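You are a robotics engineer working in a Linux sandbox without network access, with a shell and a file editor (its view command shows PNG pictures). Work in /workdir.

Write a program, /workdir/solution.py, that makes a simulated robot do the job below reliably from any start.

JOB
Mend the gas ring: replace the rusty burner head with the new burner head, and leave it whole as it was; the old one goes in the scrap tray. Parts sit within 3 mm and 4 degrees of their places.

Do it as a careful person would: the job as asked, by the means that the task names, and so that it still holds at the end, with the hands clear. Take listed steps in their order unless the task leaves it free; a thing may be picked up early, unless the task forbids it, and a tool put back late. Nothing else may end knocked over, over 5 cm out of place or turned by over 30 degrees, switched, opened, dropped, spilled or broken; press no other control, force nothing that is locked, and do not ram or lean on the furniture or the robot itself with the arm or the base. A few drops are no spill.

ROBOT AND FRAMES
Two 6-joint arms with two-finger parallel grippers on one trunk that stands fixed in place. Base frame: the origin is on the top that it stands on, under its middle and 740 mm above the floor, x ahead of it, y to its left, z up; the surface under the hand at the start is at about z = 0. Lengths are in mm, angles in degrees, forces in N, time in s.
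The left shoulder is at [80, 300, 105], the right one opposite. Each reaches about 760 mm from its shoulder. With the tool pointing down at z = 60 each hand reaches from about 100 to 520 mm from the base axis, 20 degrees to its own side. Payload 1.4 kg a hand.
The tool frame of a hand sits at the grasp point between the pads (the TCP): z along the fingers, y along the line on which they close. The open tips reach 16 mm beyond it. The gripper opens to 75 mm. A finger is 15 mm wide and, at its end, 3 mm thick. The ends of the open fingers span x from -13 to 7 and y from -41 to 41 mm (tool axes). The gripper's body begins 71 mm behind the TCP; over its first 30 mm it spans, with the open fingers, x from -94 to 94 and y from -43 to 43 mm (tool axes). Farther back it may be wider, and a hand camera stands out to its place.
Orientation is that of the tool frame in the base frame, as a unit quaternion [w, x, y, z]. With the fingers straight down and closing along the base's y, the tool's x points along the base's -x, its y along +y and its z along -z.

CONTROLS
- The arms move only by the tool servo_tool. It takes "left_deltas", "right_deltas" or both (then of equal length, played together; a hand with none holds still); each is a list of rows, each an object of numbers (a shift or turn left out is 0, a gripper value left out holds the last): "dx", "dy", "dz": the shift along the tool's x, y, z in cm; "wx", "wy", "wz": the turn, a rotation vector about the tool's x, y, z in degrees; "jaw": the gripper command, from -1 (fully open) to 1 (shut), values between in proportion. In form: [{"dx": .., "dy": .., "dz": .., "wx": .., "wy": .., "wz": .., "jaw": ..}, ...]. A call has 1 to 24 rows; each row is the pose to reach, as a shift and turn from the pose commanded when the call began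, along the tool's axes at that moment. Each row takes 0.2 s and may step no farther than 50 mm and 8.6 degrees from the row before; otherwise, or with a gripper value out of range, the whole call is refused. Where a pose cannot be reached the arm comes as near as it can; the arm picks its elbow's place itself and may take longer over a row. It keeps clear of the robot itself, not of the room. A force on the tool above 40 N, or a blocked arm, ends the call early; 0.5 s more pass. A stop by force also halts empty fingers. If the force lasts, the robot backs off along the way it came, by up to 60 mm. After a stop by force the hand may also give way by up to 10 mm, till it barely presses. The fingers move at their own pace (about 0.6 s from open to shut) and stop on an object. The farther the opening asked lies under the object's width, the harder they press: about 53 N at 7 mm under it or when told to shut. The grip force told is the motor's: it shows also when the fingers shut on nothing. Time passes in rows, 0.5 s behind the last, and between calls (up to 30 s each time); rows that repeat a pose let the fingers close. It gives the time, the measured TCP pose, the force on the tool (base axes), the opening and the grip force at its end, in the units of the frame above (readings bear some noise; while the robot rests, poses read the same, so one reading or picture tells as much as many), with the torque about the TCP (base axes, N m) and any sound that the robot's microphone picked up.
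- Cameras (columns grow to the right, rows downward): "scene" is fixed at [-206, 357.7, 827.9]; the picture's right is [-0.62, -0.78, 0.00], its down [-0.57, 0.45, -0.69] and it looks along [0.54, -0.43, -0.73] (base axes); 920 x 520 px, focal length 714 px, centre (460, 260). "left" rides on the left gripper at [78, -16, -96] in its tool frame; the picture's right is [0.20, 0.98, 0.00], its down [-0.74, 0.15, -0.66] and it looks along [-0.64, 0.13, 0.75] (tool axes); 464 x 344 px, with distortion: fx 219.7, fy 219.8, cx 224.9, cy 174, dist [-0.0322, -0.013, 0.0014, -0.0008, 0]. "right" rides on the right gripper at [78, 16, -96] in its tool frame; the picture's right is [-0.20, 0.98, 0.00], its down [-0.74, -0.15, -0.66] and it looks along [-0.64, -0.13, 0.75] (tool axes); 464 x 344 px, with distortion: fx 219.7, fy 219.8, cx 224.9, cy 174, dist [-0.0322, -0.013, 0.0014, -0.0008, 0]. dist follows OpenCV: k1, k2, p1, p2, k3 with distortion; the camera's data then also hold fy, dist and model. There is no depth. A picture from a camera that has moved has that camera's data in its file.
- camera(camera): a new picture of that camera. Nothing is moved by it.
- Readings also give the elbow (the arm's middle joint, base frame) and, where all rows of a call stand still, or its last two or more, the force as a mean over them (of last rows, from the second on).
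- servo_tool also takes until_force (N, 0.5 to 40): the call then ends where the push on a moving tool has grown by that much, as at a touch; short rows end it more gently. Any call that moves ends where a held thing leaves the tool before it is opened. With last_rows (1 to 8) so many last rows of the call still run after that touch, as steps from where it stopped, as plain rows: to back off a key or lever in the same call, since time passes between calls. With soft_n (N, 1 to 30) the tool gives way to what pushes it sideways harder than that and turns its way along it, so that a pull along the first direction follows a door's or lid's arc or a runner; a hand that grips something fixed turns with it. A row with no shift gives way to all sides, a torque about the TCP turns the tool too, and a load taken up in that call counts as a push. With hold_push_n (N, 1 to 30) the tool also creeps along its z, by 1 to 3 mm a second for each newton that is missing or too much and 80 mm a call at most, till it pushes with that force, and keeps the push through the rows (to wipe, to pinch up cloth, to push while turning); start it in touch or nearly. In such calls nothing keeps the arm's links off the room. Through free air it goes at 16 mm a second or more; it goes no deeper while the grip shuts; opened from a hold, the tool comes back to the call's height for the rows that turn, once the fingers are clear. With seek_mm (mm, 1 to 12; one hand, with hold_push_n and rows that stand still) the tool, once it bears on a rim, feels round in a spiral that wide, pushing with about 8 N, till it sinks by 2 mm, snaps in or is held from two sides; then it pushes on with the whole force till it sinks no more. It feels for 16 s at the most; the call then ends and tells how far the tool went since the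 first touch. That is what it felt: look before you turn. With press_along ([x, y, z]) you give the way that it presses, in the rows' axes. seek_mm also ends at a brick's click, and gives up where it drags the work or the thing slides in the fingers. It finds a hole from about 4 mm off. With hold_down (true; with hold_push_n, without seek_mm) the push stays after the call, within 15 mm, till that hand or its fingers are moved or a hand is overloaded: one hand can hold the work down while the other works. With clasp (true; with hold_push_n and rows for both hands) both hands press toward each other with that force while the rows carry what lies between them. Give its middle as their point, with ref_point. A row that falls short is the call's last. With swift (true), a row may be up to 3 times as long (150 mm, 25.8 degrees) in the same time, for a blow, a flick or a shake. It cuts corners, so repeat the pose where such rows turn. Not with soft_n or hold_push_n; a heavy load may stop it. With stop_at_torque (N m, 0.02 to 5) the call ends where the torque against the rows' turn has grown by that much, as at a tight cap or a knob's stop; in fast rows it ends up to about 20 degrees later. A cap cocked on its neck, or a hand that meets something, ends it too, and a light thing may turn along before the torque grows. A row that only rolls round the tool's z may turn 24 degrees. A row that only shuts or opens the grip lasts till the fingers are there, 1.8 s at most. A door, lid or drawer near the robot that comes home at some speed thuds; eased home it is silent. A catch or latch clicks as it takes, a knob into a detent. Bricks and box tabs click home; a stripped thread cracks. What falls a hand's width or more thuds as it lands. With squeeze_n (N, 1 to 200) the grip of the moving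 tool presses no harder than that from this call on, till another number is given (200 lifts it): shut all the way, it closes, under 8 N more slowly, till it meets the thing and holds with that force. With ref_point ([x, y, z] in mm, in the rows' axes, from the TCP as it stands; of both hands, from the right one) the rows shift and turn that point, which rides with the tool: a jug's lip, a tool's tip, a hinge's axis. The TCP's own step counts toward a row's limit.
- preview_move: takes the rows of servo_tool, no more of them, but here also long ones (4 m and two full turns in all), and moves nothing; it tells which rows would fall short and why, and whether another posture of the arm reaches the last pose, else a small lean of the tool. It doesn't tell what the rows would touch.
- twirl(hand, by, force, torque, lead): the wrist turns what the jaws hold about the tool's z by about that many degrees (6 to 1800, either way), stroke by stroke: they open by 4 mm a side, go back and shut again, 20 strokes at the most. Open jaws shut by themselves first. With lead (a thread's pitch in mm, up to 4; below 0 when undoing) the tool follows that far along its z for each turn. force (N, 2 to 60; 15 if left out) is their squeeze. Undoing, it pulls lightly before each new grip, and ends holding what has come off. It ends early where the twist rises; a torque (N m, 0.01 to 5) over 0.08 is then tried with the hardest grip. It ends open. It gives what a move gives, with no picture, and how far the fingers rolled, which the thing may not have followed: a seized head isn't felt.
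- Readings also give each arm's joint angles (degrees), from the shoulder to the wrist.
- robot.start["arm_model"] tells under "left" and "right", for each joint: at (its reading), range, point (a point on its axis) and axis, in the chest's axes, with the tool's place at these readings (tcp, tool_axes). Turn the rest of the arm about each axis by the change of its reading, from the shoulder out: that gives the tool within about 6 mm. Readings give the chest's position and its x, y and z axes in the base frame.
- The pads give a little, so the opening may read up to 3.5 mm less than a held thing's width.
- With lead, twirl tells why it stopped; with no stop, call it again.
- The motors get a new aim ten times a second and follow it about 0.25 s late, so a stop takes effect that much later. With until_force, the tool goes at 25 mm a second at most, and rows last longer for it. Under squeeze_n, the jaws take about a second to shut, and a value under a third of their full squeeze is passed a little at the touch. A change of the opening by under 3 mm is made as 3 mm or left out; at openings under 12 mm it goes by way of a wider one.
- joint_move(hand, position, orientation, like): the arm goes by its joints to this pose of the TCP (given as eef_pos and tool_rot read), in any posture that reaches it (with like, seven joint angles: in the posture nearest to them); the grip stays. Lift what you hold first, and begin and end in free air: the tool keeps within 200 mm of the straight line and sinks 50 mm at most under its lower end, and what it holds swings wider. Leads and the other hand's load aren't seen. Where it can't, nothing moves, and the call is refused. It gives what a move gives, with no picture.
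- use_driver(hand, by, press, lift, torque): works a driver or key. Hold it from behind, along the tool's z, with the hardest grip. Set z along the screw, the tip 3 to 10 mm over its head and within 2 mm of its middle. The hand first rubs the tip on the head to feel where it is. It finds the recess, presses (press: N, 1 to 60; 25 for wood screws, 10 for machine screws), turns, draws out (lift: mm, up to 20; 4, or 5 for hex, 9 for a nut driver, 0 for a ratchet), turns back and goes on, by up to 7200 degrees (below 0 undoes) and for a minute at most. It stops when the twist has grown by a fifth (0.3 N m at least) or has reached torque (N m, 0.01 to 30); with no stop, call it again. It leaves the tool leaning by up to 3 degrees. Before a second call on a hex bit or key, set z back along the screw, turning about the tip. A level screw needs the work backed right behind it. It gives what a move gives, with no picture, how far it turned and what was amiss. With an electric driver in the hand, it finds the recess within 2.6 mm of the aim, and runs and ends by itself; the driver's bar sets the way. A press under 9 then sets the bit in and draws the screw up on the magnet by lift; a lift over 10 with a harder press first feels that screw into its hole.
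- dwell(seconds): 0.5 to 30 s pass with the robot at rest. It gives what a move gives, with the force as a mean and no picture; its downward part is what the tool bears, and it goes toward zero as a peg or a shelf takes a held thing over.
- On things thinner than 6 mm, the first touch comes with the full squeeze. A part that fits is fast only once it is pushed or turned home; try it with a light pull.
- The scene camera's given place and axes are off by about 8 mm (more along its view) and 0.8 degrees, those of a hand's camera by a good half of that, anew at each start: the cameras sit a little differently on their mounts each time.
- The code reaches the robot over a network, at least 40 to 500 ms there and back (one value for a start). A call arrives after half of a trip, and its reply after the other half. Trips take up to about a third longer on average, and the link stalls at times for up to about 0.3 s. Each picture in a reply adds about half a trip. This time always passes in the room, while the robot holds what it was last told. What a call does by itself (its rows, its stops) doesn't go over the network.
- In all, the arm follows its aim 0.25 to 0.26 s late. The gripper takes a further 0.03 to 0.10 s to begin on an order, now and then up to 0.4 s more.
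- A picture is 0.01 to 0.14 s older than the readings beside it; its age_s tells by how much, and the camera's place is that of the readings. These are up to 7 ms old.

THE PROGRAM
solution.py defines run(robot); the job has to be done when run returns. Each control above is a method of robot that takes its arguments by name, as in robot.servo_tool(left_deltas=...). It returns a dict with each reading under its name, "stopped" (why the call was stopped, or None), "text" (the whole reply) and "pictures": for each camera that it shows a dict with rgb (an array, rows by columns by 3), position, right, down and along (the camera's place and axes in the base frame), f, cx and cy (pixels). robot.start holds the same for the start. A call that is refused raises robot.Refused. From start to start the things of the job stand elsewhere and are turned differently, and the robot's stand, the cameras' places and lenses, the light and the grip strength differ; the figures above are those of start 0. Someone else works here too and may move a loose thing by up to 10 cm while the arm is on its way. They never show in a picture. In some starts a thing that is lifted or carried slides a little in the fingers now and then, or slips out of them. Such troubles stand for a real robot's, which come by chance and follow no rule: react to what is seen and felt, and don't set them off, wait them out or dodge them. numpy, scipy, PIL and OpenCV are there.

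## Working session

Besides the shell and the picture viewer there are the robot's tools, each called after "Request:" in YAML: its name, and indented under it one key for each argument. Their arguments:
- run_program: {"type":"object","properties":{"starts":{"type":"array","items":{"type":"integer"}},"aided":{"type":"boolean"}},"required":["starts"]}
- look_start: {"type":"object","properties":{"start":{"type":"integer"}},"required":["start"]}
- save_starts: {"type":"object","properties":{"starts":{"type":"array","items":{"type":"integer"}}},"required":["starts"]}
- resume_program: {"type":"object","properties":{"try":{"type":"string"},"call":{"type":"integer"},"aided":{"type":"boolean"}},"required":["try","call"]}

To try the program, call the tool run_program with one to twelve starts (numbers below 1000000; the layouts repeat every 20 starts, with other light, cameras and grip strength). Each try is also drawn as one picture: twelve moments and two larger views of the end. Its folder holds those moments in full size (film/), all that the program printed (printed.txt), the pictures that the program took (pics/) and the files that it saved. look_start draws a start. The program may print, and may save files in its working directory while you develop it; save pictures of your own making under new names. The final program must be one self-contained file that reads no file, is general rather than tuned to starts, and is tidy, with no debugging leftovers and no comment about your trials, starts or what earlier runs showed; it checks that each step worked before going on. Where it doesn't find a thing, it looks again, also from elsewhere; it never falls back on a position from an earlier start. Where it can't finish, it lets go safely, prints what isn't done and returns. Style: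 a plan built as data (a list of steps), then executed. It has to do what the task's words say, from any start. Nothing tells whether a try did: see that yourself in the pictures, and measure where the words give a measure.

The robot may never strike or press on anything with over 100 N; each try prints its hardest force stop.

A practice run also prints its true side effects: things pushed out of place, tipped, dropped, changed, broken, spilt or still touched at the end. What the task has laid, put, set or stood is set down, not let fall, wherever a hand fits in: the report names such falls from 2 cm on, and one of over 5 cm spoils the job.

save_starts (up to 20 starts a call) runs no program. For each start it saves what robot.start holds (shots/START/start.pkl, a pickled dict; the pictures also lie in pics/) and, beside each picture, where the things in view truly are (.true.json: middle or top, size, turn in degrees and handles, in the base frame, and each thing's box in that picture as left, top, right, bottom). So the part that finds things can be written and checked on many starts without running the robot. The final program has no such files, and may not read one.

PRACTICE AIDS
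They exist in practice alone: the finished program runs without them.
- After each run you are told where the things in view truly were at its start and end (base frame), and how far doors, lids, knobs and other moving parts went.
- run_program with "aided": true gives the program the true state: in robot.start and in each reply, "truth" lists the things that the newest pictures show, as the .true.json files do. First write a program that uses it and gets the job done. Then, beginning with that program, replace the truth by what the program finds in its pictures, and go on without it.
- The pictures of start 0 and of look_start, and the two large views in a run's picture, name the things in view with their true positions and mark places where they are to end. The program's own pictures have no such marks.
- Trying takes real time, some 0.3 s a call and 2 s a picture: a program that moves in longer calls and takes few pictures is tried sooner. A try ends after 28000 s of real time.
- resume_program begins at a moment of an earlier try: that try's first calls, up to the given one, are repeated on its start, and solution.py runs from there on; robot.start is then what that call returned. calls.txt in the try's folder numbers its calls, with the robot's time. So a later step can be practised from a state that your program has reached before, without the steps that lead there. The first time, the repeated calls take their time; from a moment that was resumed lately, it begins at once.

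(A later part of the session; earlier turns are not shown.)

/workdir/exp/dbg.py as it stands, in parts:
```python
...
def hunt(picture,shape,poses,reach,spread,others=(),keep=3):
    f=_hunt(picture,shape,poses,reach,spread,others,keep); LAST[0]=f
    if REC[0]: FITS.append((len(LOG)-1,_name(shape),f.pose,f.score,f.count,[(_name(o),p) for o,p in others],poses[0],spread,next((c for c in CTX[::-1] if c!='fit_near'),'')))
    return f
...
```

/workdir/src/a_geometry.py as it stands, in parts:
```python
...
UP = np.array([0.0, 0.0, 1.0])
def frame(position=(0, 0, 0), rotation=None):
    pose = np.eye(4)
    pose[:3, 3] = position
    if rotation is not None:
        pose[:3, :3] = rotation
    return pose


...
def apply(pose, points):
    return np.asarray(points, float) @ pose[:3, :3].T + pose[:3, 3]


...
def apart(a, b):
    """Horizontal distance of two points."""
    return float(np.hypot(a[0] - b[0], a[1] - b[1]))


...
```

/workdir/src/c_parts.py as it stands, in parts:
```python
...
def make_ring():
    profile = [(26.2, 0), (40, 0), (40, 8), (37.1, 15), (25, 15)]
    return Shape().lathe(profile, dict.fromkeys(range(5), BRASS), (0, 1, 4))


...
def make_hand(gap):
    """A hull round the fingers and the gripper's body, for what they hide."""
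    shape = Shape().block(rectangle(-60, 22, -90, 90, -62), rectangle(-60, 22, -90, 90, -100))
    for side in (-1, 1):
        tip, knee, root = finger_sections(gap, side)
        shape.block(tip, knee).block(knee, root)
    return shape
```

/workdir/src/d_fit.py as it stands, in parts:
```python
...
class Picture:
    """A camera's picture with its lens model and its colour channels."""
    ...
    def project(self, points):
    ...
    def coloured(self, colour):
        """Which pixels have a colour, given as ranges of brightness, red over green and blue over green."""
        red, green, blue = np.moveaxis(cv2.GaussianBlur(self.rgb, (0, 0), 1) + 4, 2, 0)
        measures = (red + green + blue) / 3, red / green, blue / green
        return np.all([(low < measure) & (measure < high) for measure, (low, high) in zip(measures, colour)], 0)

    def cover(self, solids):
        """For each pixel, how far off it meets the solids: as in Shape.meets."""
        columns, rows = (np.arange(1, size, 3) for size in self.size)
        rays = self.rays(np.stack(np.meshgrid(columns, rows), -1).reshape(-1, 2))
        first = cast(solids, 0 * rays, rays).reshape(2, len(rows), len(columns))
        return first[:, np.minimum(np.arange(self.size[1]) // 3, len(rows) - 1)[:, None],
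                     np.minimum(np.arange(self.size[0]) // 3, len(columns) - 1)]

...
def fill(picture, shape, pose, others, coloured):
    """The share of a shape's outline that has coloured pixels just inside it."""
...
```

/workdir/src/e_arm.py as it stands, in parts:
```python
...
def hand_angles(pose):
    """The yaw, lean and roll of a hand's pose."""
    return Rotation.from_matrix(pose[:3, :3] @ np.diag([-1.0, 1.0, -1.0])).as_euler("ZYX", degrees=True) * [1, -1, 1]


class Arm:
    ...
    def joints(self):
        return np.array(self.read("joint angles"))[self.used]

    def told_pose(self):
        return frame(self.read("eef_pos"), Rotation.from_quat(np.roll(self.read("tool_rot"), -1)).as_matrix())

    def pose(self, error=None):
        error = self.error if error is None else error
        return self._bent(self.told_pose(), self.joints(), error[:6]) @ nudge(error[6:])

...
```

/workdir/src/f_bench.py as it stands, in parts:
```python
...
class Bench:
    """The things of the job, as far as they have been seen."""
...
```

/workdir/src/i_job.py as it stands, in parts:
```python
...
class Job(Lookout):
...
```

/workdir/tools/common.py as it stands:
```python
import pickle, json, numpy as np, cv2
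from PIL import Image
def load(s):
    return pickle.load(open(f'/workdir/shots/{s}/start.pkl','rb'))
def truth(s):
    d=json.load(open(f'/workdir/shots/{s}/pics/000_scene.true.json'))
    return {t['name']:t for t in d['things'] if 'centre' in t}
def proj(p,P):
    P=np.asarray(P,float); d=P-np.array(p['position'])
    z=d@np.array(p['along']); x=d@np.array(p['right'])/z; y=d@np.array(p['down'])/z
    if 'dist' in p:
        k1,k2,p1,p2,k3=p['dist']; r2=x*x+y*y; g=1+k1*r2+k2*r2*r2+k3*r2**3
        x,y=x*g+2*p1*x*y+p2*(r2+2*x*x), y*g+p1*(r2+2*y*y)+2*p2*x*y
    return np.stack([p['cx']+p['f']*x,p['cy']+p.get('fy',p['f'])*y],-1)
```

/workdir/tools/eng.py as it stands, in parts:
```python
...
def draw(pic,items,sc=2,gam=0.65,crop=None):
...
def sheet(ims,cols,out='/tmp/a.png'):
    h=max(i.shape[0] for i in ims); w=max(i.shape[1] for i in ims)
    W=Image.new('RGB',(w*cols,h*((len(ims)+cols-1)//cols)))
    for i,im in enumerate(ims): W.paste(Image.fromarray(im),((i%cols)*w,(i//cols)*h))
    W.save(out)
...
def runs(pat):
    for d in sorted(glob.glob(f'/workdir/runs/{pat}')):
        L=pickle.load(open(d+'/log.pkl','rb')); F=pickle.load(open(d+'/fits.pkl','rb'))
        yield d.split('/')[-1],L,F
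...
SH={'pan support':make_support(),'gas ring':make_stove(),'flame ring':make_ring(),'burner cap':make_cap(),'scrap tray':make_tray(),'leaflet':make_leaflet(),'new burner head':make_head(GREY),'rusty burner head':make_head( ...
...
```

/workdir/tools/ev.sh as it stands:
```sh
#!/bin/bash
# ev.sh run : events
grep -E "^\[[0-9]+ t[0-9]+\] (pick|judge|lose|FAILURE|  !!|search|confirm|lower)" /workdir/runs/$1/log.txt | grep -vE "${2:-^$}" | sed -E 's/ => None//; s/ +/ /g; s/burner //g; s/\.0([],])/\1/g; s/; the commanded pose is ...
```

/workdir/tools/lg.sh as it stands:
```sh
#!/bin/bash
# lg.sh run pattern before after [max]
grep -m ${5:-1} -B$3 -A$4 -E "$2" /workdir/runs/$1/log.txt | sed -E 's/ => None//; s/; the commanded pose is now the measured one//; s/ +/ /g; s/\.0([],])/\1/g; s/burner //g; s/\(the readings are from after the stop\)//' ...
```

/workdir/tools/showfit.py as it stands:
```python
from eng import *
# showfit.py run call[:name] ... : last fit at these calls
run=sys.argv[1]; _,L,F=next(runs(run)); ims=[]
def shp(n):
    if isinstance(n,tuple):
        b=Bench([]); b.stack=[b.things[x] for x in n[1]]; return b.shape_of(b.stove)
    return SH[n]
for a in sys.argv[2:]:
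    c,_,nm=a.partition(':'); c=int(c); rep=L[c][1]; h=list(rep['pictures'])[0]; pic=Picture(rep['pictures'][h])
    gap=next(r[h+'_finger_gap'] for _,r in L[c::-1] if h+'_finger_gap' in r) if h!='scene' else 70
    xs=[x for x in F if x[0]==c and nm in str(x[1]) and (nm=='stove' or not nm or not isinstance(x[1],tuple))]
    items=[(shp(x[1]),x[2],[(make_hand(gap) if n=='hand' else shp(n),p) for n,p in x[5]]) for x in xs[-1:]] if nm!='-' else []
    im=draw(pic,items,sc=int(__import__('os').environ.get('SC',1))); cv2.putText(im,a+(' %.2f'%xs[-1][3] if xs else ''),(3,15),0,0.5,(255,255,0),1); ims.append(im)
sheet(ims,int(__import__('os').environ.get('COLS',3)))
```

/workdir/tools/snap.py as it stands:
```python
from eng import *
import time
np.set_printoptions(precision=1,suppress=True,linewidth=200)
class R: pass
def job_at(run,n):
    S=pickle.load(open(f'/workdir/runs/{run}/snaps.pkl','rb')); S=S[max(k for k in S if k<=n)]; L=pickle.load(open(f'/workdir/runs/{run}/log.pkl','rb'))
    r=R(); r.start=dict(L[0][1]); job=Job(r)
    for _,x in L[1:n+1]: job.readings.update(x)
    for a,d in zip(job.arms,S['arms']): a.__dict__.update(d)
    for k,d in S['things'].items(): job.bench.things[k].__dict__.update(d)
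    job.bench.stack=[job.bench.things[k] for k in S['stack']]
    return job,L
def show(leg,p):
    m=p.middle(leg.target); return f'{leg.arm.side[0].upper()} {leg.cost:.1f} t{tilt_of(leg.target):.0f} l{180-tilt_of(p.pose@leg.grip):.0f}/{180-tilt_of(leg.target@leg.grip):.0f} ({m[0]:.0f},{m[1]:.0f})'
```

Request:
run_program:
  starts: [46,47,48,49,50,51,52,53,54,55]

```text
start 46: the program ran to its end; ended at 332 s after 243 calls; force stops 0; side effects: none; picture: runs/017_start46/film.png
truly, at the start (base frame, mm): gas ring middle [323.0, 127.0, 39.0], turned -93.0 degrees; new burner head middle [242.0, -69.0, 17.0], turned 32.0 degrees; flame ring middle [311.0, 128.0, 94.0], turned -93.0 degrees; burner cap middle [311.0, 128.0, 99.0], turned -93.0 degrees; pan support middle [311.0, 128.0, 93.0], turned -93.0 degrees; rusty burner head middle [311.0, 128.0, 79.0], turned -93.0 degrees; scrap tray top [435.0, -235.0, 4.0], turned -108.0 degrees; scrap tray middle [435.0, -235.0, 16.0], turned -108.0 degrees; leaflet middle [628.0, 90.0, 133.0], turned -90.0 degrees; gas ring knob middle [190.0, 74.0, 34.0], turned to 0.0 degrees (shut 0.0, open 90.0)
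truly, at the end (base frame, mm): gas ring middle [323.0, 127.0, 39.0], turned -93.0 degrees; new burner head middle [311.0, 128.0, 79.0], turned 121.0 degrees; flame ring middle [310.0, 129.0, 94.0], turned -85.0 degrees; burner cap middle [311.0, 127.0, 99.0], turned -92.0 degrees; pan support middle [311.0, 128.0, 93.0], turned -93.0 degrees; rusty burner head middle [436.0, -236.0, 21.0], turned -141.0 degrees; scrap tray top [435.0, -235.0, 4.0], turned -108.0 degrees; scrap tray middle [435.0, -235.0, 16.0], turned -108.0 degrees; gas ring knob middle [190.0, 74.0, 34.0], turned to 0.0 degrees (shut 0.0, open 90.0); tube lid middle [292.0, -750.0, 15.0], turned 90.0 degrees; bamboo tube middle [382.0, -760.0, 35.0], turned -120.0 degrees; leaflet middle [628.0, 90.0, 133.0], turned -90.0 degrees; bamboo tube middle [472.0, -760.0, 35.0], turned -170.0 degrees
truly, parts that move: gas ring knob turns from 0 (shut) to 90 (open) degrees: 0 at the start, 0 to 0 on the way, 0 at the end

start 47: the program ran to its end; ended at 364 s after 262 calls; force stops 0; side effects: none; picture: runs/017_start47/film.png
truly, at the start (base frame, mm): gas ring middle [306.0, 121.0, 39.0], turned -123.0 degrees; new burner head middle [244.0, -164.0, 17.0], turned 121.0 degrees; flame ring middle [296.0, 128.0, 94.0], turned -123.0 degrees; burner cap middle [296.0, 128.0, 99.0], turned -123.0 degrees; pan support middle [296.0, 128.0, 93.0], turned -123.0 degrees; rusty burner head middle [296.0, 128.0, 79.0], turned -123.0 degrees; scrap tray top [423.0, -245.0, 4.0], turned -113.0 degrees; scrap tray middle [423.0, -245.0, 16.0], turned -113.0 degrees; gas ring knob middle [165.0, 142.0, 34.0], turned to 0.0 degrees (shut 0.0, open 90.0); leaflet middle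 [632.0, 70.0, 133.0], turned -89.0 degrees
truly, at the end (base frame, mm): gas ring middle [306.0, 121.0, 39.0], turned -123.0 degrees; new burner head middle [297.0, 127.0, 79.0], turned 155.0 degrees; flame ring middle [296.0, 127.0, 94.0], turned -114.0 degrees; burner cap middle [297.0, 127.0, 99.0], turned -125.0 degrees; pan support middle [296.0, 126.0, 93.0], turned -123.0 degrees; rusty burner head middle [426.0, -245.0, 21.0], turned -174.0 degrees; scrap tray top [423.0, -245.0, 4.0], turned -113.0 degrees; scrap tray middle [423.0, -245.0, 16.0], turned -113.0 degrees; gas ring knob middle [165.0, 141.0, 34.0], turned to 0.0 degrees (shut 0.0, open 90.0)
truly, parts that move: gas ring knob turns from 0 (shut) to 90 (open) degrees: 0 at the start, 0 to 0 on the way, 0 at the end

start 48: the program ran to its end; ended at 362 s after 253 calls; force stops 0; side effects: none; picture: runs/017_start48/film.png
truly, at the start (base frame, mm): gas ring middle [264.0, 9.0, 39.0], turned -47.0 degrees; new burner head middle [470.0, -277.0, 17.0], turned -75.0 degrees; flame ring middle [255.0, 1.0, 94.0], turned -47.0 degrees; burner cap middle [255.0, 1.0, 99.0], turned -47.0 degrees; pan support middle [255.0, 1.0, 93.0], turned -47.0 degrees; rusty burner head middle [255.0, 1.0, 79.0], turned -47.0 degrees; scrap tray top [520.0, -412.0, 4.0], turned -88.0 degrees; scrap tray middle [520.0, -412.0, 16.0], turned -88.0 degrees; gas ring knob middle [209.0, -123.0, 34.0], turned to 0.0 degrees (shut 0.0, open 90.0); leaflet middle [589.0, 74.0, 133.0], turned -84.0 degrees
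truly, at the end (base frame, mm): gas ring middle [264.0, 9.0, 39.0], turned -47.0 degrees; new burner head middle [256.0, 1.0, 79.0], turned 57.0 degrees; flame ring middle [256.0, 2.0, 94.0], turned -42.0 degrees; burner cap middle [255.0, 2.0, 99.0], turned -44.0 degrees; pan support middle [256.0, 3.0, 93.0], turned -47.0 degrees; rusty burner head middle [520.0, -413.0, 21.0], turned -118.0 degrees; scrap tray top [520.0, -412.0, 4.0], turned -88.0 degrees; scrap tray middle [520.0, -412.0, 16.0], turned -88.0 degrees; gas ring knob middle [209.0, -123.0, 34.0], turned to 0.0 degrees (shut 0.0, open 90.0); leaflet middle [589.0, 74.0, 133.0], turned -84.0 degrees
truly, parts that move: gas ring knob turns from 0 (shut) to 90 (open) degrees: 0 at the start, 0 to 0 on the way, 0 at the end

start 49: the program ran to its end; ended at 1927 s after 609 calls; force stops 0; side effects: none; picture: runs/017_start49/film.png
truly, at the start (base frame, mm): gas ring middle [264.0, 97.0, 39.0], turned -107.0 degrees; new burner head middle [343.0, -162.0, 17.0], turned 147.0 degrees; flame ring middle [252.0, 100.0, 94.0], turned -107.0 degrees; burner cap middle [252.0, 100.0, 99.0], turned -107.0 degrees; pan support middle [252.0, 100.0, 93.0], turned -107.0 degrees; rusty burner head middle [252.0, 100.0, 79.0], turned -107.0 degrees; scrap tray top [373.0, -311.0, 4.0], turned -92.0 degrees; scrap tray middle [373.0, -311.0, 16.0], turned -92.0 degrees; gas ring knob middle [122.0, 76.0, 34.0], turned to 0.0 degrees (shut 0.0, open 90.0); leaflet middle [608.0, 0.0, 133.0], turned -85.0 degrees
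truly, at the end (base frame, mm): gas ring middle [264.0, 97.0, 39.0], turned -107.0 degrees; new burner head middle [253.0, 101.0, 79.0], turned -141.0 degrees; flame ring middle [253.0, 101.0, 94.0], turned -111.0 degrees; burner cap middle [252.0, 101.0, 99.0], turned -106.0 degrees; pan support middle [252.0, 99.0, 93.0], turned -107.0 degrees; rusty burner head middle [374.0, -313.0, 21.0], turned -173.0 degrees; scrap tray top [373.0, -311.0, 4.0], turned -92.0 degrees; scrap tray middle [373.0, -311.0, 16.0], turned -92.0 degrees; gas ring knob middle [122.0, 76.0, 34.0], turned to 0.0 degrees (shut 0.0, open 90.0)
truly, parts that move: gas ring knob turns from 0 (shut) to 90 (open) degrees: 0 at the start, 0 to 0 on the way, 0 at the end
Trouble: the right hand got to no view of the burner cap.
Trouble: the left hand got to no view of the burner cap.
Trouble: the right hand got to no view of the burner cap.
Trouble: the fingers did not shut on the burner cap.
Trouble: the right hand got to no view of the burner cap.
Trouble: the right hand got to no view of the burner cap.

start 50: the program ran to its end; ended at 476 s after 323 calls; force stops 0; side effects: none; picture: runs/017_start50/film.png
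truly, at the start (base frame, mm): gas ring middle [381.0, 97.0, 39.0], turned -88.0 degrees; new burner head middle [136.0, 3.0, 17.0], turned 54.0 degrees; flame ring middle [369.0, 97.0, 94.0], turned -88.0 degrees; burner cap middle [369.0, 97.0, 99.0], turned -88.0 degrees; pan support middle [369.0, 97.0, 93.0], turned -88.0 degrees; rusty burner head middle [369.0, 97.0, 79.0], turned -88.0 degrees; scrap tray top [416.0, -308.0, 4.0], turned 82.0 degrees; scrap tray middle [416.0, -308.0, 16.0], turned 82.0 degrees; gas ring knob middle [253.0, 32.0, 34.0], turned to 0.0 degrees (shut 0.0, open 90.0); leaflet middle [630.0, 34.0, 133.0], turned -88.0 degrees
truly, at the end (base frame, mm): gas ring middle [381.0, 97.0, 39.0], turned -88.0 degrees; new burner head middle [369.0, 97.0, 79.0], turned 145.0 degrees; flame ring middle [368.0, 97.0, 94.0], turned -78.0 degrees; burner cap middle [369.0, 96.0, 99.0], turned -89.0 degrees; pan support middle [369.0, 97.0, 93.0], turned -88.0 degrees; rusty burner head middle [418.0, -309.0, 21.0], turned -139.0 degrees; scrap tray top [416.0, -308.0, 4.0], turned 82.0 degrees; scrap tray middle [416.0, -308.0, 16.0], turned 82.0 degrees; gas ring knob middle [253.0, 32.0, 34.0], turned to 0.0 degrees (shut 0.0, open 90.0)
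truly, parts that move: gas ring knob turns from 0 (shut) to 90 (open) degrees: 0 at the start, 0 to 0 on the way, 0 at the end
Trouble: the rusty burner head did not go down to its place.

start 51: the program ran to its end; ended at 358 s after 243 calls; force stops 0; side effects: none; picture: runs/017_start51/film.png
truly, at the start (base frame, mm): gas ring middle [297.0, 107.0, 39.0], turned -31.0 degrees; new burner head middle [161.0, -125.0, 17.0], turned -87.0 degrees; flame ring middle [291.0, 97.0, 94.0], turned -31.0 degrees; burner cap middle [291.0, 97.0, 99.0], turned -31.0 degrees; pan support middle [291.0, 97.0, 93.0], turned -31.0 degrees; rusty burner head middle [291.0, 97.0, 79.0], turned -31.0 degrees; scrap tray top [434.0, -329.0, 4.0], turned -104.0 degrees; scrap tray middle [434.0, -329.0, 16.0], turned -104.0 degrees; gas ring knob middle [282.0, -35.0, 34.0], turned to 0.0 degrees (shut 0.0, open 90.0); leaflet middle [608.0, -2.0, 133.0], turned -81.0 degrees
truly, at the end (base frame, mm): gas ring middle [297.0, 107.0, 39.0], turned -31.0 degrees; new burner head middle [291.0, 97.0, 79.0], turned -72.0 degrees; flame ring middle [291.0, 97.0, 94.0], turned -40.0 degrees; burner cap middle [291.0, 97.0, 99.0], turned -30.0 degrees; pan support middle [290.0, 96.0, 93.0], turned -31.0 degrees; rusty burner head middle [433.0, -330.0, 21.0], turned -97.0 degrees; scrap tray top [434.0, -329.0, 4.0], turned -104.0 degrees; scrap tray middle [434.0, -329.0, 16.0], turned -104.0 degrees; gas ring knob middle [282.0, -35.0, 34.0], turned to 0.0 degrees (shut 0.0, open 90.0)
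truly, parts that move: gas ring knob turns from 0 (shut) to 90 (open) degrees: 0 at the start, 0 to 0 on the way, 0 at the end

start 52: the program ran to its end; ended at 367 s after 259 calls; force stops 0; side effects: none; picture: runs/017_start52/film.png
truly, at the start (base frame, mm): gas ring middle [314.0, 215.0, 39.0], turned -113.0 degrees; new burner head middle [379.0, -14.0, 17.0], turned -79.0 degrees; flame ring middle [303.0, 219.0, 94.0], turned -113.0 degrees; burner cap middle [303.0, 219.0, 99.0], turned -113.0 degrees; pan support middle [303.0, 219.0, 93.0], turned -113.0 degrees; rusty burner head middle [303.0, 219.0, 79.0], turned -113.0 degrees; scrap tray middle [247.0, -238.0, 16.0], turned -58.0 degrees; gas ring knob middle [171.0, 210.0, 34.0], turned to 0.0 degrees (shut 0.0, open 90.0); leaflet middle [586.0, 100.0, 133.0], turned -90.0 degrees
truly, at the end (base frame, mm): gas ring middle [314.0, 215.0, 39.0], turned -113.0 degrees; new burner head middle [304.0, 219.0, 79.0], turned -12.0 degrees; flame ring middle [304.0, 218.0, 94.0], turned -122.0 degrees; burner cap middle [303.0, 219.0, 99.0], turned -113.0 degrees; pan support middle [304.0, 220.0, 93.0], turned -113.0 degrees; rusty burner head middle [245.0, -238.0, 21.0], turned 150.0 degrees; scrap tray top [247.0, -238.0, 4.0], turned -58.0 degrees; scrap tray middle [247.0, -238.0, 16.0], turned -58.0 degrees; gas ring knob middle [171.0, 210.0, 34.0], turned to 0.0 degrees (shut 0.0, open 90.0); leaflet middle [586.0, 100.0, 133.0], turned -90.0 degrees
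truly, parts that move: gas ring knob turns from 0 (shut) to 90 (open) degrees: 0 at the start, 0 to 0 on the way, 0 at the end

start 53: the program ran to its end; ended at 916 s after 450 calls; force stops 1, the hardest at 44 N; side effects: none; picture: runs/017_start53/film.png
truly, at the start (base frame, mm): gas ring middle [321.0, 112.0, 39.0], turned -76.0 degrees; new burner head middle [290.0, -115.0, 17.0], turned -176.0 degrees; flame ring middle [309.0, 109.0, 94.0], turned -76.0 degrees; burner cap middle [309.0, 109.0, 99.0], turned -76.0 degrees; pan support middle [309.0, 109.0, 93.0], turned -76.0 degrees; rusty burner head middle [309.0, 109.0, 79.0], turned -76.0 degrees; scrap tray top [488.0, -207.0, 4.0], turned -95.0 degrees; scrap tray middle [488.0, -207.0, 16.0], turned -95.0 degrees; leaflet middle [637.0, 97.0, 133.0], turned -91.0 degrees; gas ring knob middle [209.0, 21.0, 34.0], turned to 0.0 degrees (shut 0.0, open 90.0)
truly, at the end (base frame, mm): gas ring middle [321.0, 112.0, 39.0], turned -76.0 degrees; new burner head middle [309.0, 110.0, 79.0], turned -54.0 degrees; flame ring middle [308.0, 110.0, 94.0], turned -81.0 degrees; burner cap middle [308.0, 109.0, 99.0], turned -75.0 degrees; pan support middle [309.0, 109.0, 93.0], turned -76.0 degrees; rusty burner head middle [487.0, -208.0, 21.0], turned -125.0 degrees; scrap tray top [488.0, -207.0, 4.0], turned -95.0 degrees; scrap tray middle [488.0, -207.0, 16.0], turned -95.0 degrees; gas ring knob middle [209.0, 21.0, 34.0], turned to 0.0 degrees (shut 0.0, open 90.0); leaflet middle [637.0, 97.0, 133.0], turned -91.0 degrees; tube lid middle [292.0, -800.0, 15.0], turned 90.0 degrees
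truly, parts that move: gas ring knob turns from 0 (shut) to 90 (open) degrees: 0 at the start, 0 to 0 on the way, 0 at the end
Trouble: the left arm was stopped: stopped in row 15 (left hand): the held thing left the tool; the commanded pose is now the measured one.
Trouble: the right arm was stopped: stopped in row 5 (right hand): the held thing left the tool; the commanded pose is now the measured one.
Trouble: the new burner head was not found.
Trouble: the new burner head was not found.
Trouble: the right arm was stopped: stopped in row 3 (right hand): the force on the tool passed its limit at 44 N (the readings are from after the stop); the commanded pose is now the measured one.
Trouble: the fingers did not shut on the new burner head.

start 54: the program ran to its end; ended at 446 s after 322 calls; force stops 0; side effects: none; picture: runs/017_start54/film.png
truly, at the start (base frame, mm): gas ring middle [314.0, 94.0, 39.0], turned -68.0 degrees; new burner head middle [446.0, -156.0, 17.0], turned -106.0 degrees; flame ring middle [303.0, 89.0, 94.0], turned -68.0 degrees; burner cap middle [303.0, 89.0, 99.0], turned -68.0 degrees; pan support middle [303.0, 89.0, 93.0], turned -68.0 degrees; rusty burner head middle [303.0, 89.0, 79.0], turned -68.0 degrees; scrap tray top [439.0, -290.0, 4.0], turned -82.0 degrees; scrap tray middle [439.0, -290.0, 16.0], turned -82.0 degrees; leaflet middle [589.0, 129.0, 133.0], turned -89.0 degrees; gas ring knob middle [215.0, -10.0, 34.0], turned to 0.0 degrees (shut 0.0, open 90.0)
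truly, at the end (base frame, mm): gas ring middle [314.0, 94.0, 39.0], turned -68.0 degrees; new burner head middle [303.0, 90.0, 79.0], turned -70.0 degrees; flame ring middle [303.0, 90.0, 94.0], turned -74.0 degrees; burner cap middle [304.0, 90.0, 99.0], turned -69.0 degrees; pan support middle [304.0, 88.0, 93.0], turned -68.0 degrees; rusty burner head middle [440.0, -291.0, 21.0], turned -128.0 degrees; scrap tray top [439.0, -290.0, 4.0], turned -82.0 degrees; scrap tray middle [439.0, -290.0, 16.0], turned -82.0 degrees; leaflet middle [589.0, 129.0, 133.0], turned -89.0 degrees; gas ring knob middle [215.0, -10.0, 34.0], turned to 0.0 degrees (shut 0.0, open 90.0)
truly, parts that move: gas ring knob turns from 0 (shut) to 90 (open) degrees: 0 at the start, 0 to 0 on the way, 0 at the end

start 55: the program ran to its end; ended at 430 s after 275 calls; force stops 0; side effects: none; picture: runs/017_start55/film.png
truly, at the start (base frame, mm): gas ring middle [280.0, 262.0, 39.0], turned -73.0 degrees; new burner head middle [110.0, -14.0, 17.0], turned -32.0 degrees; flame ring middle [268.0, 258.0, 94.0], turned -73.0 degrees; burner cap middle [268.0, 258.0, 99.0], turned -73.0 degrees; pan support middle [269.0, 257.0, 93.0], turned -70.0 degrees; rusty burner head middle [268.0, 258.0, 79.0], turned -73.0 degrees; scrap tray top [467.0, -214.0, 4.0], turned -59.0 degrees; scrap tray middle [467.0, -214.0, 16.0], turned -59.0 degrees; leaflet middle [567.0, 113.0, 133.0], turned -94.0 degrees; gas ring knob middle [173.0, 166.0, 34.0], turned to 0.0 degrees (shut 0.0, open 90.0)
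truly, at the end (base frame, mm): gas ring middle [280.0, 262.0, 39.0], turned -73.0 degrees; new burner head middle [269.0, 258.0, 79.0], turned 79.0 degrees; flame ring middle [268.0, 257.0, 94.0], turned -77.0 degrees; burner cap middle [268.0, 257.0, 99.0], turned -74.0 degrees; pan support middle [269.0, 258.0, 93.0], turned -73.0 degrees; rusty burner head middle [468.0, -216.0, 21.0], turned 79.0 degrees; scrap tray top [467.0, -214.0, 4.0], turned -59.0 degrees; gas ring knob middle [173.0, 166.0, 34.0], turned to 0.0 degrees (shut 0.0, open 90.0); scrap tray middle [467.0, -214.0, 16.0], turned -59.0 degrees; leaflet middle [567.0, 113.0, 133.0], turned -94.0 degrees; bamboo tube middle [332.0, -760.0, 35.0], turned -120.0 degrees; tube lid middle [242.0, -750.0, 15.0], turned 90.0 degrees; bamboo tube middle [422.0, -760.0, 35.0], turned -170.0 degrees
truly, parts that move: gas ring knob turns from 0 (shut) to 90 (open) degrees: 0 at the start, 0 to 0 on the way, 0 at the end
```

```bash
cd /workdir && W=170 tools/ev.sh 017_start49 "lower|seated" | sed -n 1,60p | awk '!(/did not get where/ && c++>5)' | head -42; tools/lg.sh 017_start49 "FAILURE" 16 2 | cut -c1-190
```

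```text
[15 t37] pick pan support None => left 
[28 t59] judge pan support standing [386.1 335.6 31. ] tilt 1 
[38 t74] pick cap None => left 
[54 t98] judge cap standing [280.3 456.2 11. ] tilt 1 
[64 t115] pick flame ring None => left 
[78 t137] judge flame ring standing [182.5 478.8 7.5] tilt 1 
[95 t166] pick rusty head scrap tray => right 
[125 t206] judge rusty head FALLEN [ 360.6 -314. 17.2] tilt 2 
[136 t221] pick new head gas ring => right 
[169 t273] pick flame ring gas ring => left 
[198 t318] pick cap gas ring => left 
[220 t347] lose cap [256.4 95.8 88. ] yaw71.4 tilt0.0 
[228 t374] confirm cap => False 
[239 t433] confirm cap => False 
[244 t457] confirm cap => False 
[249 t477] confirm cap => False 
[261 t533] confirm cap => False 
[268 t569] !! servo_tool None {'right hand out of reach, approached as far as the arm can': "row 9 (row 9: the arm would meet the robot's body; short by 15.0 mm and 3.0 d
[268 t569] FAILURE in go the right hand did not get where it was to go
[269 t570] !! servo_tool None {'right hand out of reach, approached as far as the arm can': "row 1 (row 1: the arm would meet the robot's body; short by 18.0 mm and 4.0 d
[269 t570] FAILURE in go the right hand did not get where it was to go
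[270 t571] !! servo_tool None {'right hand out of reach, approached as far as the arm can': "row 1 (row 1: the arm would meet the robot's body; short by 3.0 mm and 3.0 de
[270 t571] FAILURE in go the right hand did not get where it was to go
[271 t573] !! servo_tool None {'right hand out of reach, approached as far as the arm can': "row 1 (row 1: the arm would meet the robot's body; short by 10.0 mm and 3.0 d
[271 t573] FAILURE in go the right hand did not get where it was to go
[271 t573] FAILURE in confirm the right hand got to no view of the cap
[281 t614] confirm cap => False 
[285 t631] confirm cap => False 
[293 t671] confirm cap => False 
[303 t719] confirm cap => False 
[307 t736] confirm cap => False 
[314 t764] confirm cap => False 
[318 t786] !! servo_tool None {'left hand out of reach, approached as far as the arm can': "row 15 (row 15: the arm would meet the robot's body; short by 17.0 mm and 0.0 
[318 t786] FAILURE in go the left hand did not get where it was to go
[319 t787] !! servo_tool None {'left hand out of reach, approached as far as the arm can': "row 1 (row 1: the arm would meet the robot's body; short by 20.0 mm and 4.0 de
[319 t787] FAILURE in go the left hand did not get where it was to go
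[320 t788] !! servo_tool None {'left hand out of reach, approached as far as the arm can': "row 1 (row 1: the arm would meet the robot's body; short by 20.0 mm and 6.0 de
[321 t789] !! servo_tool None {'left hand out of reach, approached as far as the arm can': "row 1 (row 1: the arm would meet the robot's body; short by 2.0 mm and 3.0 deg
[322 t790] !! servo_tool None {'left hand out of reach, approached as far as the arm can': "row 1 (row 1: the arm would meet the robot's body; short by 19.0 mm and 5.0 de
[322 t790] FAILURE in confirm the left hand got to no view of the cap
[332 t829] confirm cap => False 
[342 t880] confirm cap => False 
[253 t497] go left [365.4 49.7 138.1] yaw51.6 tilt167.8 at [365.5 49.1 156. ] F[1.8, -1.3, 0.2] gap 69.4
[254 t497] spot left cap 
[256 t513] go left [295.1 385.5 185. ] yaw-160.0 tilt164.0 at [295.2 384.2 184.3] F[-0.5, 0.1, -0.7] gap 69.4
[257 t518] go right [198.5 -32.2 121. ] yaw-117.3 tilt168.0 at [199.7 -34.6 119.7] F[-0.2, -0.3, 0.2] gap 69.4
[258 t518] spot right cap => Fit(0.63 n64 w3) 
[259 t528] go right [ 295.1 -385.5 185. ] yaw160.0 tilt164.0 at [ 296.5 -382.6 185.8] F[-0.4, -0.1, 0.2] gap 69.4
[260 t533] go left [209.4 87. 156.1] yaw125.0 tilt168.0 at [209.5 89. 155.4] F[0, 0.9, 0.4] gap 69.4
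[261 t533] recognise left gas ring => True Fit(0.77 n597 w73) [258.9 93. 0. ] yaw72.5 tilt0.0 resid [-0.1 0.1 0.2 0. 0.2 -0.1] 
[261 t533] spot left cap 
[261 t533] confirm cap => False 
[262 t541] go left [256.9 219.5 122.4] yaw157.7 tilt168.0 at [257.6 217.4 156.6] F[0.7, 0.1, 1.3] gap 69.4
[263 t541] spot left cap 
[264 t551] go left [132.1 110.7 122.4] yaw110.8 tilt168.0 at [131. 112.1 152.8] F[0.3, -0.9, 0.2] gap 69.4
[265 t551] spot left cap => Fit(0.62 n83 w1) 
[266 t561] go left [295.1 385.5 185. ] yaw-160.0 tilt164.0 at [294.5 383.7 184. ] F[-1.4, -0.7, -1.2] gap 69.4
[268 t569] !! servo_tool None {'right hand out of reach, approached as far as the arm can': "row 9 (row 9: the arm would meet the robot's body; short by 15.0 mm and 3.0 degrees)"}
[268 t569] FAILURE in go the right hand did not get where it was to go
[269 t570] !! servo_tool None {'right hand out of reach, approached as far as the arm can': "row 1 (row 1: the arm would meet the robot's body; short by 18.0 mm and 4.0 degrees)"}
[269 t570] FAILURE in go the right hand did not get where it was to go
```

```bash
cd /workdir && tools/lg.sh 017_start49 "^\[220 .*lose" 13 22 | cut -c1-170;  W=170 tools/ev.sh 017_start49 "did not get|!!|confirm.*False|no view" | tail -14 | head -10; cd tools; python showfit.py 017_start49 220:cap 222 225:cap
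```

```text
[209 t334] settle [254.3 97.5 134.5] yaw133.8 tilt172.2 => 1.33 
[210 t334] measure_load left Fit(0.39 n72 w15) [256.1 95.9 101.7] yaw71.8 tilt0.2 held [ 1.7 0.3 31.6] gap 36.7 
[210 t334] recognise left gas ring => True Fit(0.82 n521 w179) [255.9 95.7 0. ] yaw71.5 tilt0.0 resid [ 0. -0. 0. -0. -0. 0.] 
[213 t339] lower left [255.9 95.7 88. ] yaw71.5 tilt0.0 => 0.13 at [253.5 97.6 119.6] F[-0.6, 0.9, 2.3] gap 36.7
[214 t341] jaws 42.70 => 42.50 at [253.5 97.7 119.5] F[0.2, -0.1, -0.3] gap 42.5
[216 t343] settle [252.8 98.6 127.4] yaw133.4 tilt172.1 3 => 1.10 
[217 t344] jaws 50 => 49.50 at [253.5 98.9 127.4] F[0.6, 0.2, 0.1] gap 49.5
[218 t346] let_go left 
[219 t347] jaws 70 => 69.40 at [253.8 98.6 152.3] F[-0.5, -0.5, -0.9] gap 69.4
[220 t347] recognise left gas ring => True Fit(0.82 n589 w143) [256.4 95.8 0. ] yaw71.4 tilt0.0 resid [ 0. 0.1 -0.1 0.1 -0. 0. ] 
[220 t347] fit_near left new head [256.4 95.8 62. ] yaw71.4 tilt0.0 8 4,2,2.50 => Fit(0.68 n15 w1) 
[220 t347] fit_near left flame ring [256.4 95.8 86. ] yaw71.4 tilt0.0 8 4,2,2.50 => Fit(0.85 n155 w63) 
[220 t347] fit_near left cap [256.4 95.8 88. ] yaw71.4 tilt0.0 8 4,2,2.50 => Fit(0.41 n57 w4) 
[220 t347] lose cap [256.4 95.8 88. ] yaw71.4 tilt0.0 
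[220 t347] check left cap gas ring 
[220 t347] put Leg(0.0 left lean 8 -> gas ring tilt 0) 
[220 t347] carry cap gas ring 
[222 t351] go left [242.3 117.7 211. ] yaw135.0 tilt168.0 at [242.6 116.5 209.6] F[-0.9, 0.1, -0.7] gap 69.4
[223 t351] spot left cap => Fit(0.67 n85 w1) 
[224 t361] go left [378.1 311.4 119. ] yaw133.9 tilt168.0 at [377.1 313. 119.6] F[-2, 0, -0.5] gap 69.4
[225 t361] spot left cap => Fit(0.59 n68 w4) 
[225 t361] fit_near left cap [399.9 293.1 81.6] yaw3.9 tilt146.2 16 10,10,3 => Fit(0.31 n125 w3) 
[227 t374] go left [406.3 228.7 77.1] yaw-102.6 tilt168.0 at [408.2 229. 80. ] F[-2.3, 1.3, -0.9] gap 69.4
[228 t374] spot left cap 
[228 t374] confirm cap => False 
[230 t389] go left [294.1 140.6 181. ] yaw54.2 tilt166.1 at [293.6 139.8 178. ] F[-0.9, 0.1, -1] gap 69.4
[231 t389] spot left cap => Fit(0.51 n59 w1) 
[232 t399] go left [284.1 183.6 156.1] yaw152.5 tilt168.0 at [284.2 182.2 156.8] F[-1.1, -0.1, -1.4] gap 69.4
[233 t399] recognise left gas ring => True Fit(0.75 n517 w90) [257.3 95.4 0. ] yaw73.1 tilt0.0 resid [-0. 0. -0.2 0.1 -0.1 -0. ] 
[233 t399] spot left cap => Fit(0.58 n86 w2) 
[233 t399] fit_near left cap [310.5 178. 66.9] yaw-20.4 tilt66.6 16 10,10,3 => Fit(0.31 n64 w1) 
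[234 t410] go left [306.4 188.2 128.1] yaw65.3 tilt168.0 at [306.1 188.8 127.6] F[0.2, -1.1, 0] gap 69.4
[235 t410] recognise left gas ring => True Fit(0.67 n395 w32) [255.3 92.7 0. ] yaw72.7 tilt0.0 resid [ -0.6 0.2 -0.1 0.4 -0.3 180. ] 
[235 t410] spot left cap => Fit(0.54 n108 w6) 
[235 t410] fit_near left cap [289.8 160.4 82.9] yaw-36.0 tilt81.1 16 10,10,3 => Fit(0.31 n87 w4) 
[236 t423] go left [255.2 150.9 156.1] yaw142.6 tilt168.0 at [256.1 150.3 155.8] F[-0.4, 1.4, -1] gap 69.4
[198 t318] pick cap gas ring => left 
[213 t339] lower left [255.9 95.7 88. ] yaw71.5 tilt0.0 => 0.13 at [253.5 97.6 119.6] F[-0.6, 0.9, 2.3] gap 36.7
[220 t347] lose cap [256.4 95.8 88. ] yaw71.4 tilt0.0 
[465 t1429] judge cap FALLEN [251.1 100.7 112.1] tilt 1 
[465 t1429] confirm cap => True 
[465 t1429] search cap 
[481 t1454] lose cap [230.3 113.7 112. ] yaw71.6 tilt0.4 
[483 t1458] FAILURE in pick the fingers did not shut on the cap
[582 t1877] judge cap seated [ 0. 1. 1.6 -2. -1.1 -0. ] tilt 2 
[582 t1877] confirm cap => True Traceback (most recent call last):
  File "/workdir/tools/showfit.py", line 9, in <module>
    c,_,nm=a.partition(':'); c=int(c); rep=L[c][1]; h=list(rep['pictures'])[0]; pic=Picture(rep['pictures'][h])
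                                                      ~~~~~~~~~~~~~~~~~~~~~^^^
IndexError: list index out of range
```

```bash
cd /workdir/tools; export OMP_NUM_THREADS=1 OPENBLAS_NUM_THREADS=1; COLS=2 python - <<'E'
from eng import *
_,L,F=next(runs('017_start49')); ims=[]
for c in (220,223,231,233):
    pic=Picture(L[c][1]['pictures']['left']); x=[x for x in F if x[0]==c and x[1]=='burner cap']; x=max(x,key=lambda x:(x[3]-0.3)*x[4])
    im=draw(pic,[(SH[x[1]],x[2],[(make_hand(69) if n=='hand' else SH[n],p) for n,p in x[5]])],sc=2,gam=0.5,crop=(70,0,400,230)); ims.append(im)
sheet(ims,2)
E
```

```text
(no output)
```

View /tmp/a.png

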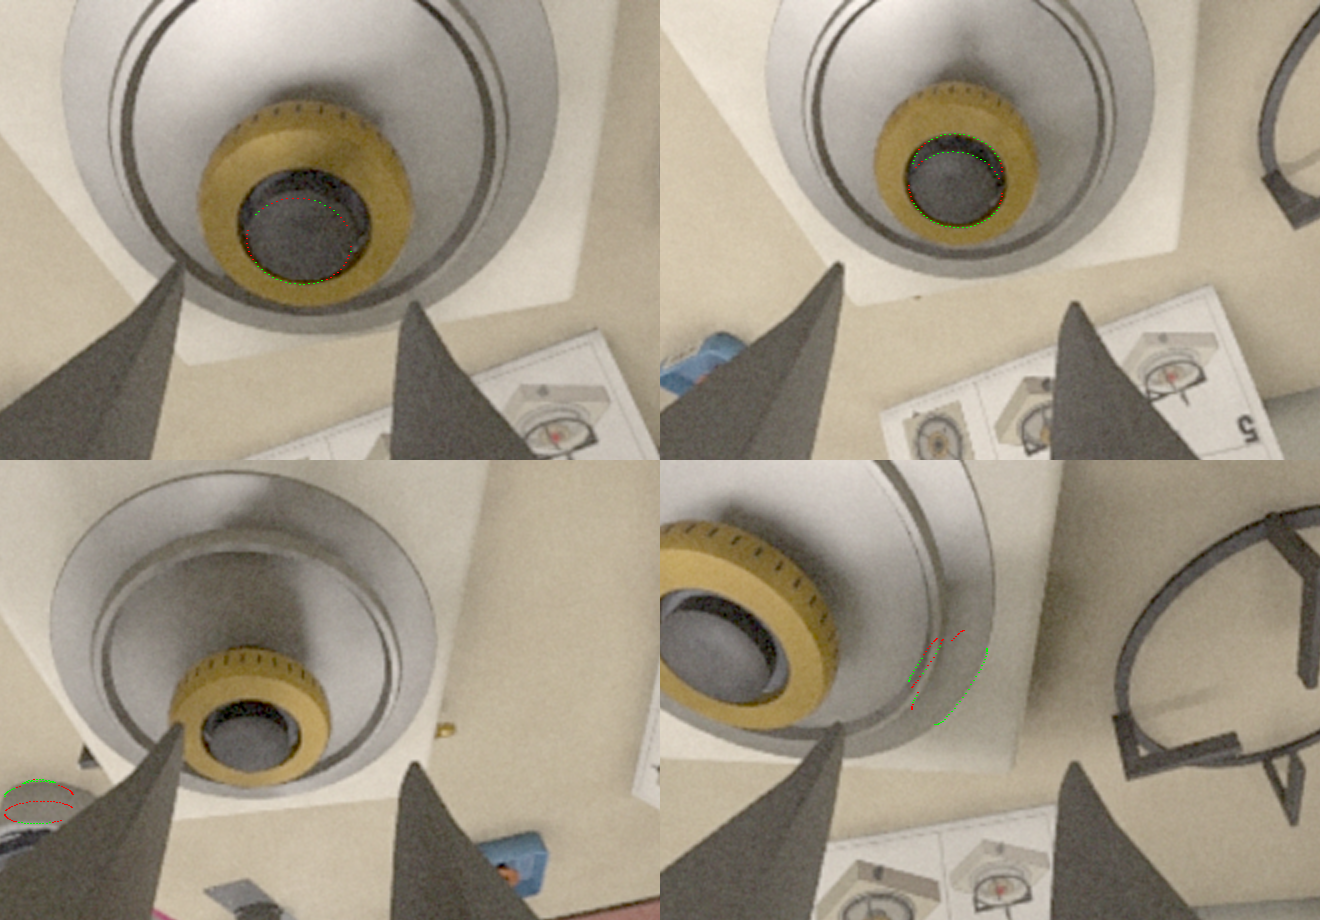

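```bash
cd /workdir/tools; export OMP_NUM_THREADS=1 OPENBLAS_NUM_THREADS=1; cat > /tmp/t3.py <<'E'
import sys,glob; sys.path.insert(0,'/workdir/tools')
from snap import *
for f in sorted(glob.glob('/workdir/runs/%s*/log.pkl'%sys.argv[1])):
    L=pickle.load(open(f,'rb')); r=R(); r.start=dict(L[0][1]); job=Job(r); last=-9
    for n,(k,x) in enumerate(L[1:],1):
        job.readings.update(x)
        for key in x:
            if 'reach' in key:
                a=[a for a in job.arms if a.side in key][0]; P=a.told_pose()
                if n>last+1: print(f.split('/')[-2],n,a.side,x[key][-52:-30],P[:3,3],'r',round(apart(P[:3,3],a.base)),hand_angles(P),'q',a.joints(),'cam',(P@a.mount)[:3,3])
                last=n
E
python /tmp/t3.py 017 | cut -c1-290 | tail -22
cat > /tmp/t6.py <<'E'
import sys,glob; sys.path.insert(0,'/workdir/tools')
from eng import *
ring=make_ring(); ring2=make_ring(); ring2.lathes=[(*l[:4],True) for l in ring2.lathes]
for f in sorted(glob.glob('/workdir/runs/01[3467]*/log.pkl')):
    L=pickle.load(open(f,'rb')); F=pickle.load(open(f.replace('log','fits'),'rb')); out=f.split('/')[-2]
    for x in F:
        if x[8]=='check' and x[1] in('burner cap','flame ring') and any(n=='gas ring' for n,_ in x[5]):
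            c=x[0]; pic=Picture(list(L[c][1]['pictures'].values())[0]); names=[y[1] for y in F if y[0]==c and y[8]=='check']
            if 'new burner head' not in names: continue
            if x[1]=='flame ring' and 'burner cap' in names: continue
            sc=[]
            for rg in(ring,ring2):
                o=[(make_hand(69) if n=='hand' else rg if n=='flame ring' else SH[n],p) for n,p in x[5] if n!='burner cap']; pose=x[6]
                if x[1]=='flame ring': o.append((rg,pose)); pose=pose@frame(2*UP)
                ft=hunt(pic,SH['burner cap'],[pose],8,x[7],o); sc.append(f'{ft.score:.2f}')
            out+=f" | {'none' if x[1]=='flame ring' else 'cap+sup' if 'pan support' in names else 'cap'} {' '.join(sc)} n{ft.count}"
    print(out)
E
python /tmp/t6.py
```

```text
017_start49 268 right  the robot's body; sho [ 85.  -41.1  54.3] r 260 [83.9 18.2 -0.3] q [ 84.6  -7.7 127.7  41.9  90.4   0.7] cam [  56.5 -142.9  119.7]
017_start49 318 left  the robot's body; sho [45.2 99.8 81.3] r 201 [-80.3  12.1   1.9] q [ 95.1 -16.4 127.6  57.6  94.9  14.6] cam [ 10.8 191.9 159.7]
017_start49 414 right  the robot's body; sho [ 67.6 -41.6  70.9] r 259 [53.4 17.   2.6] q [ 87.8  -8.2 124.   48.7  97.3  32.9] cam [  -4.2 -116.7  139.2]
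017_start49 517 right  the robot's body; sho [ 80.9 -17.2  61.1] r 284 [16.3  3.3  3.9] q [ 78.5   3.8 115.   56.2  91.1  62.1] cam [ -2.7 -30.8 152. ]
017_start49 562 right t the robot's body; sh [ 76.8 -43.2  66.4] r 257 [85.8 10.  -0.4] q [ 86.4  -1.5 118.6  52.9  90.4   0.6] cam [  52.3 -135.5  145.9]
013_start16 | none 0.49 0.53 n50 | cap 0.68 0.79 n84 | cap+sup 0.71 0.83 n56
013_start17 | none 0.34 0.39 n60 | cap 0.56 0.56 n56 | none 0.35 0.37 n62 | cap 0.71 0.86 n56 | cap+sup 0.54 0.65 n81
013_start19 | none 0.42 0.47 n58 | cap 0.68 0.84 n61 | cap+sup 0.67 0.85 n55
014_start28 | none 0.33 0.62 n59 | cap 0.60 0.69 n67 | cap+sup 0.55 0.69 n55
014_start29
014_start30 | none 0.34 0.35 n52
014_start31 | none 0.35 0.34 n58 | cap 0.73 0.87 n63 | cap+sup 0.58 0.73 n65
016_start40 | none 0.37 0.46 n54 | cap 0.61 0.75 n64 | cap+sup 0.50 0.61 n65
016_start41 | none 0.40 0.36 n63 | cap 0.58 0.73 n62 | cap+sup 0.60 0.75 n55
016_start42 | none 0.45 0.46 n61 | cap 0.49 0.72 n59 | cap+sup 0.49 0.71 n63
016_start43 | none 0.34 0.42 n60 | cap 0.73 0.84 n84 | cap+sup 0.58 0.73 n58
016_start44 | none 0.30 0.42 n79 | cap 0.74 0.90 n56 | cap+sup 0.57 0.74 n63
016_start45 | none 0.35 0.46 n51 | cap 0.51 0.72 n56 | cap+sup 0.52 0.63 n61
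017_start46 | none 0.36 0.43 n57 | cap 0.75 0.88 n83 | cap+sup 0.61 0.82 n55
017_start47 | none 0.38 0.42 n69 | cap 0.65 0.74 n74 | cap+sup 0.61 0.70 n74
017_start48 | none 0.30 0.37 n55 | cap 0.66 0.82 n85 | cap+sup 0.60 0.73 n78
017_start49 | none 0.40 0.42 n63 | cap 0.41 0.59 n83 | cap+sup 0.50 0.72 n57
017_start50 | none 0.35 0.39 n64 | cap 0.66 0.81 n57 | cap+sup 0.66 0.80 n55
017_start51 | none 0.45 0.42 n63 | cap 0.68 0.77 n83 | cap+sup 0.60 0.76 n58
017_start52 | none 0.36 0.45 n55 | cap 0.60 0.80 n85 | cap+sup 0.62 0.67 n76
017_start53 | none 0.36 0.37 n62 | cap 0.68 0.76 n83 | cap+sup 0.52 0.75 n55
017_start54 | none 0.38 0.45 n52 | cap 0.40 0.80 n84 | cap 0.59 0.79 n62 | cap+sup 0.61 0.80 n56
017_start55 | none 0.40 0.47 n51 | cap 0.74 0.83 n83 | cap+sup 0.59 0.67 n64
```

```bash
cd /workdir/tools; export OMP_NUM_THREADS=1 OPENBLAS_NUM_THREADS=1; cat > /tmp/t7.py <<'E'
import sys,glob; sys.path.insert(0,'/workdir/tools')
from eng import *
B=Bench([]); rows=[]
for f in sorted(glob.glob('/workdir/runs/01[3-9]*/log.pkl')):
    F=pickle.load(open(f.replace('log','fits'),'rb')); xs=[x for x in F if x[8]=='spot' and x[3]>0.45 and x[4]>=40]
    if not xs: continue
    L=pickle.load(open(f,'rb'))
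    for c in sorted({x[0] for x in xs}):
        pic=Picture(list(L[c][1]['pictures'].values())[0])
        for x in sorted([x for x in xs if x[0]==c],key=lambda x:-(x[3]-0.3)*x[4]):
            o=[(make_hand(72) if n=='hand' else SH[n],p) for n,p in x[5]]; col=pic.coloured(B.things[x[1]].colour); a=fill(pic,SH[x[1]],x[2],o,col)
            if a>0.6:
                area=pic.cover([(SH[x[1]],x[2])]).min(0)<pic.cover(o).min(0); b=col[area].mean() if area.any() else 0
                u=pic.project(apply(x[2],B.things[x[1]].hull)); m=((u.min(0)+u.max(0))/2).astype(int); h=int(max(np.ptp(u,axis=0))*0.9)+6
                im=cv2.getRectSubPix(draw(pic,[(SH[x[1]],x[2],o)],sc=1),(2*h,2*h),(float(m[0]),float(m[1]))); im=cv2.resize(im,(100,100),interpolation=cv2.INTER_AREA)
                cv2.putText(im,f'{b:.2f} {x[3]:.2f}',(2,11),0,0.4,(255,255,0),1); cv2.putText(im,f'n{x[4]} {f.split("/")[-2][-2:]}:{c}',(2,97),0,0.35,(0,255,255),1); rows.append((b,im)); break
rows.sort(key=lambda r:r[0]); print(len(rows)); sheet([r[1] for r in rows],14)
E
python /tmp/t7.py
```

```text
249
```

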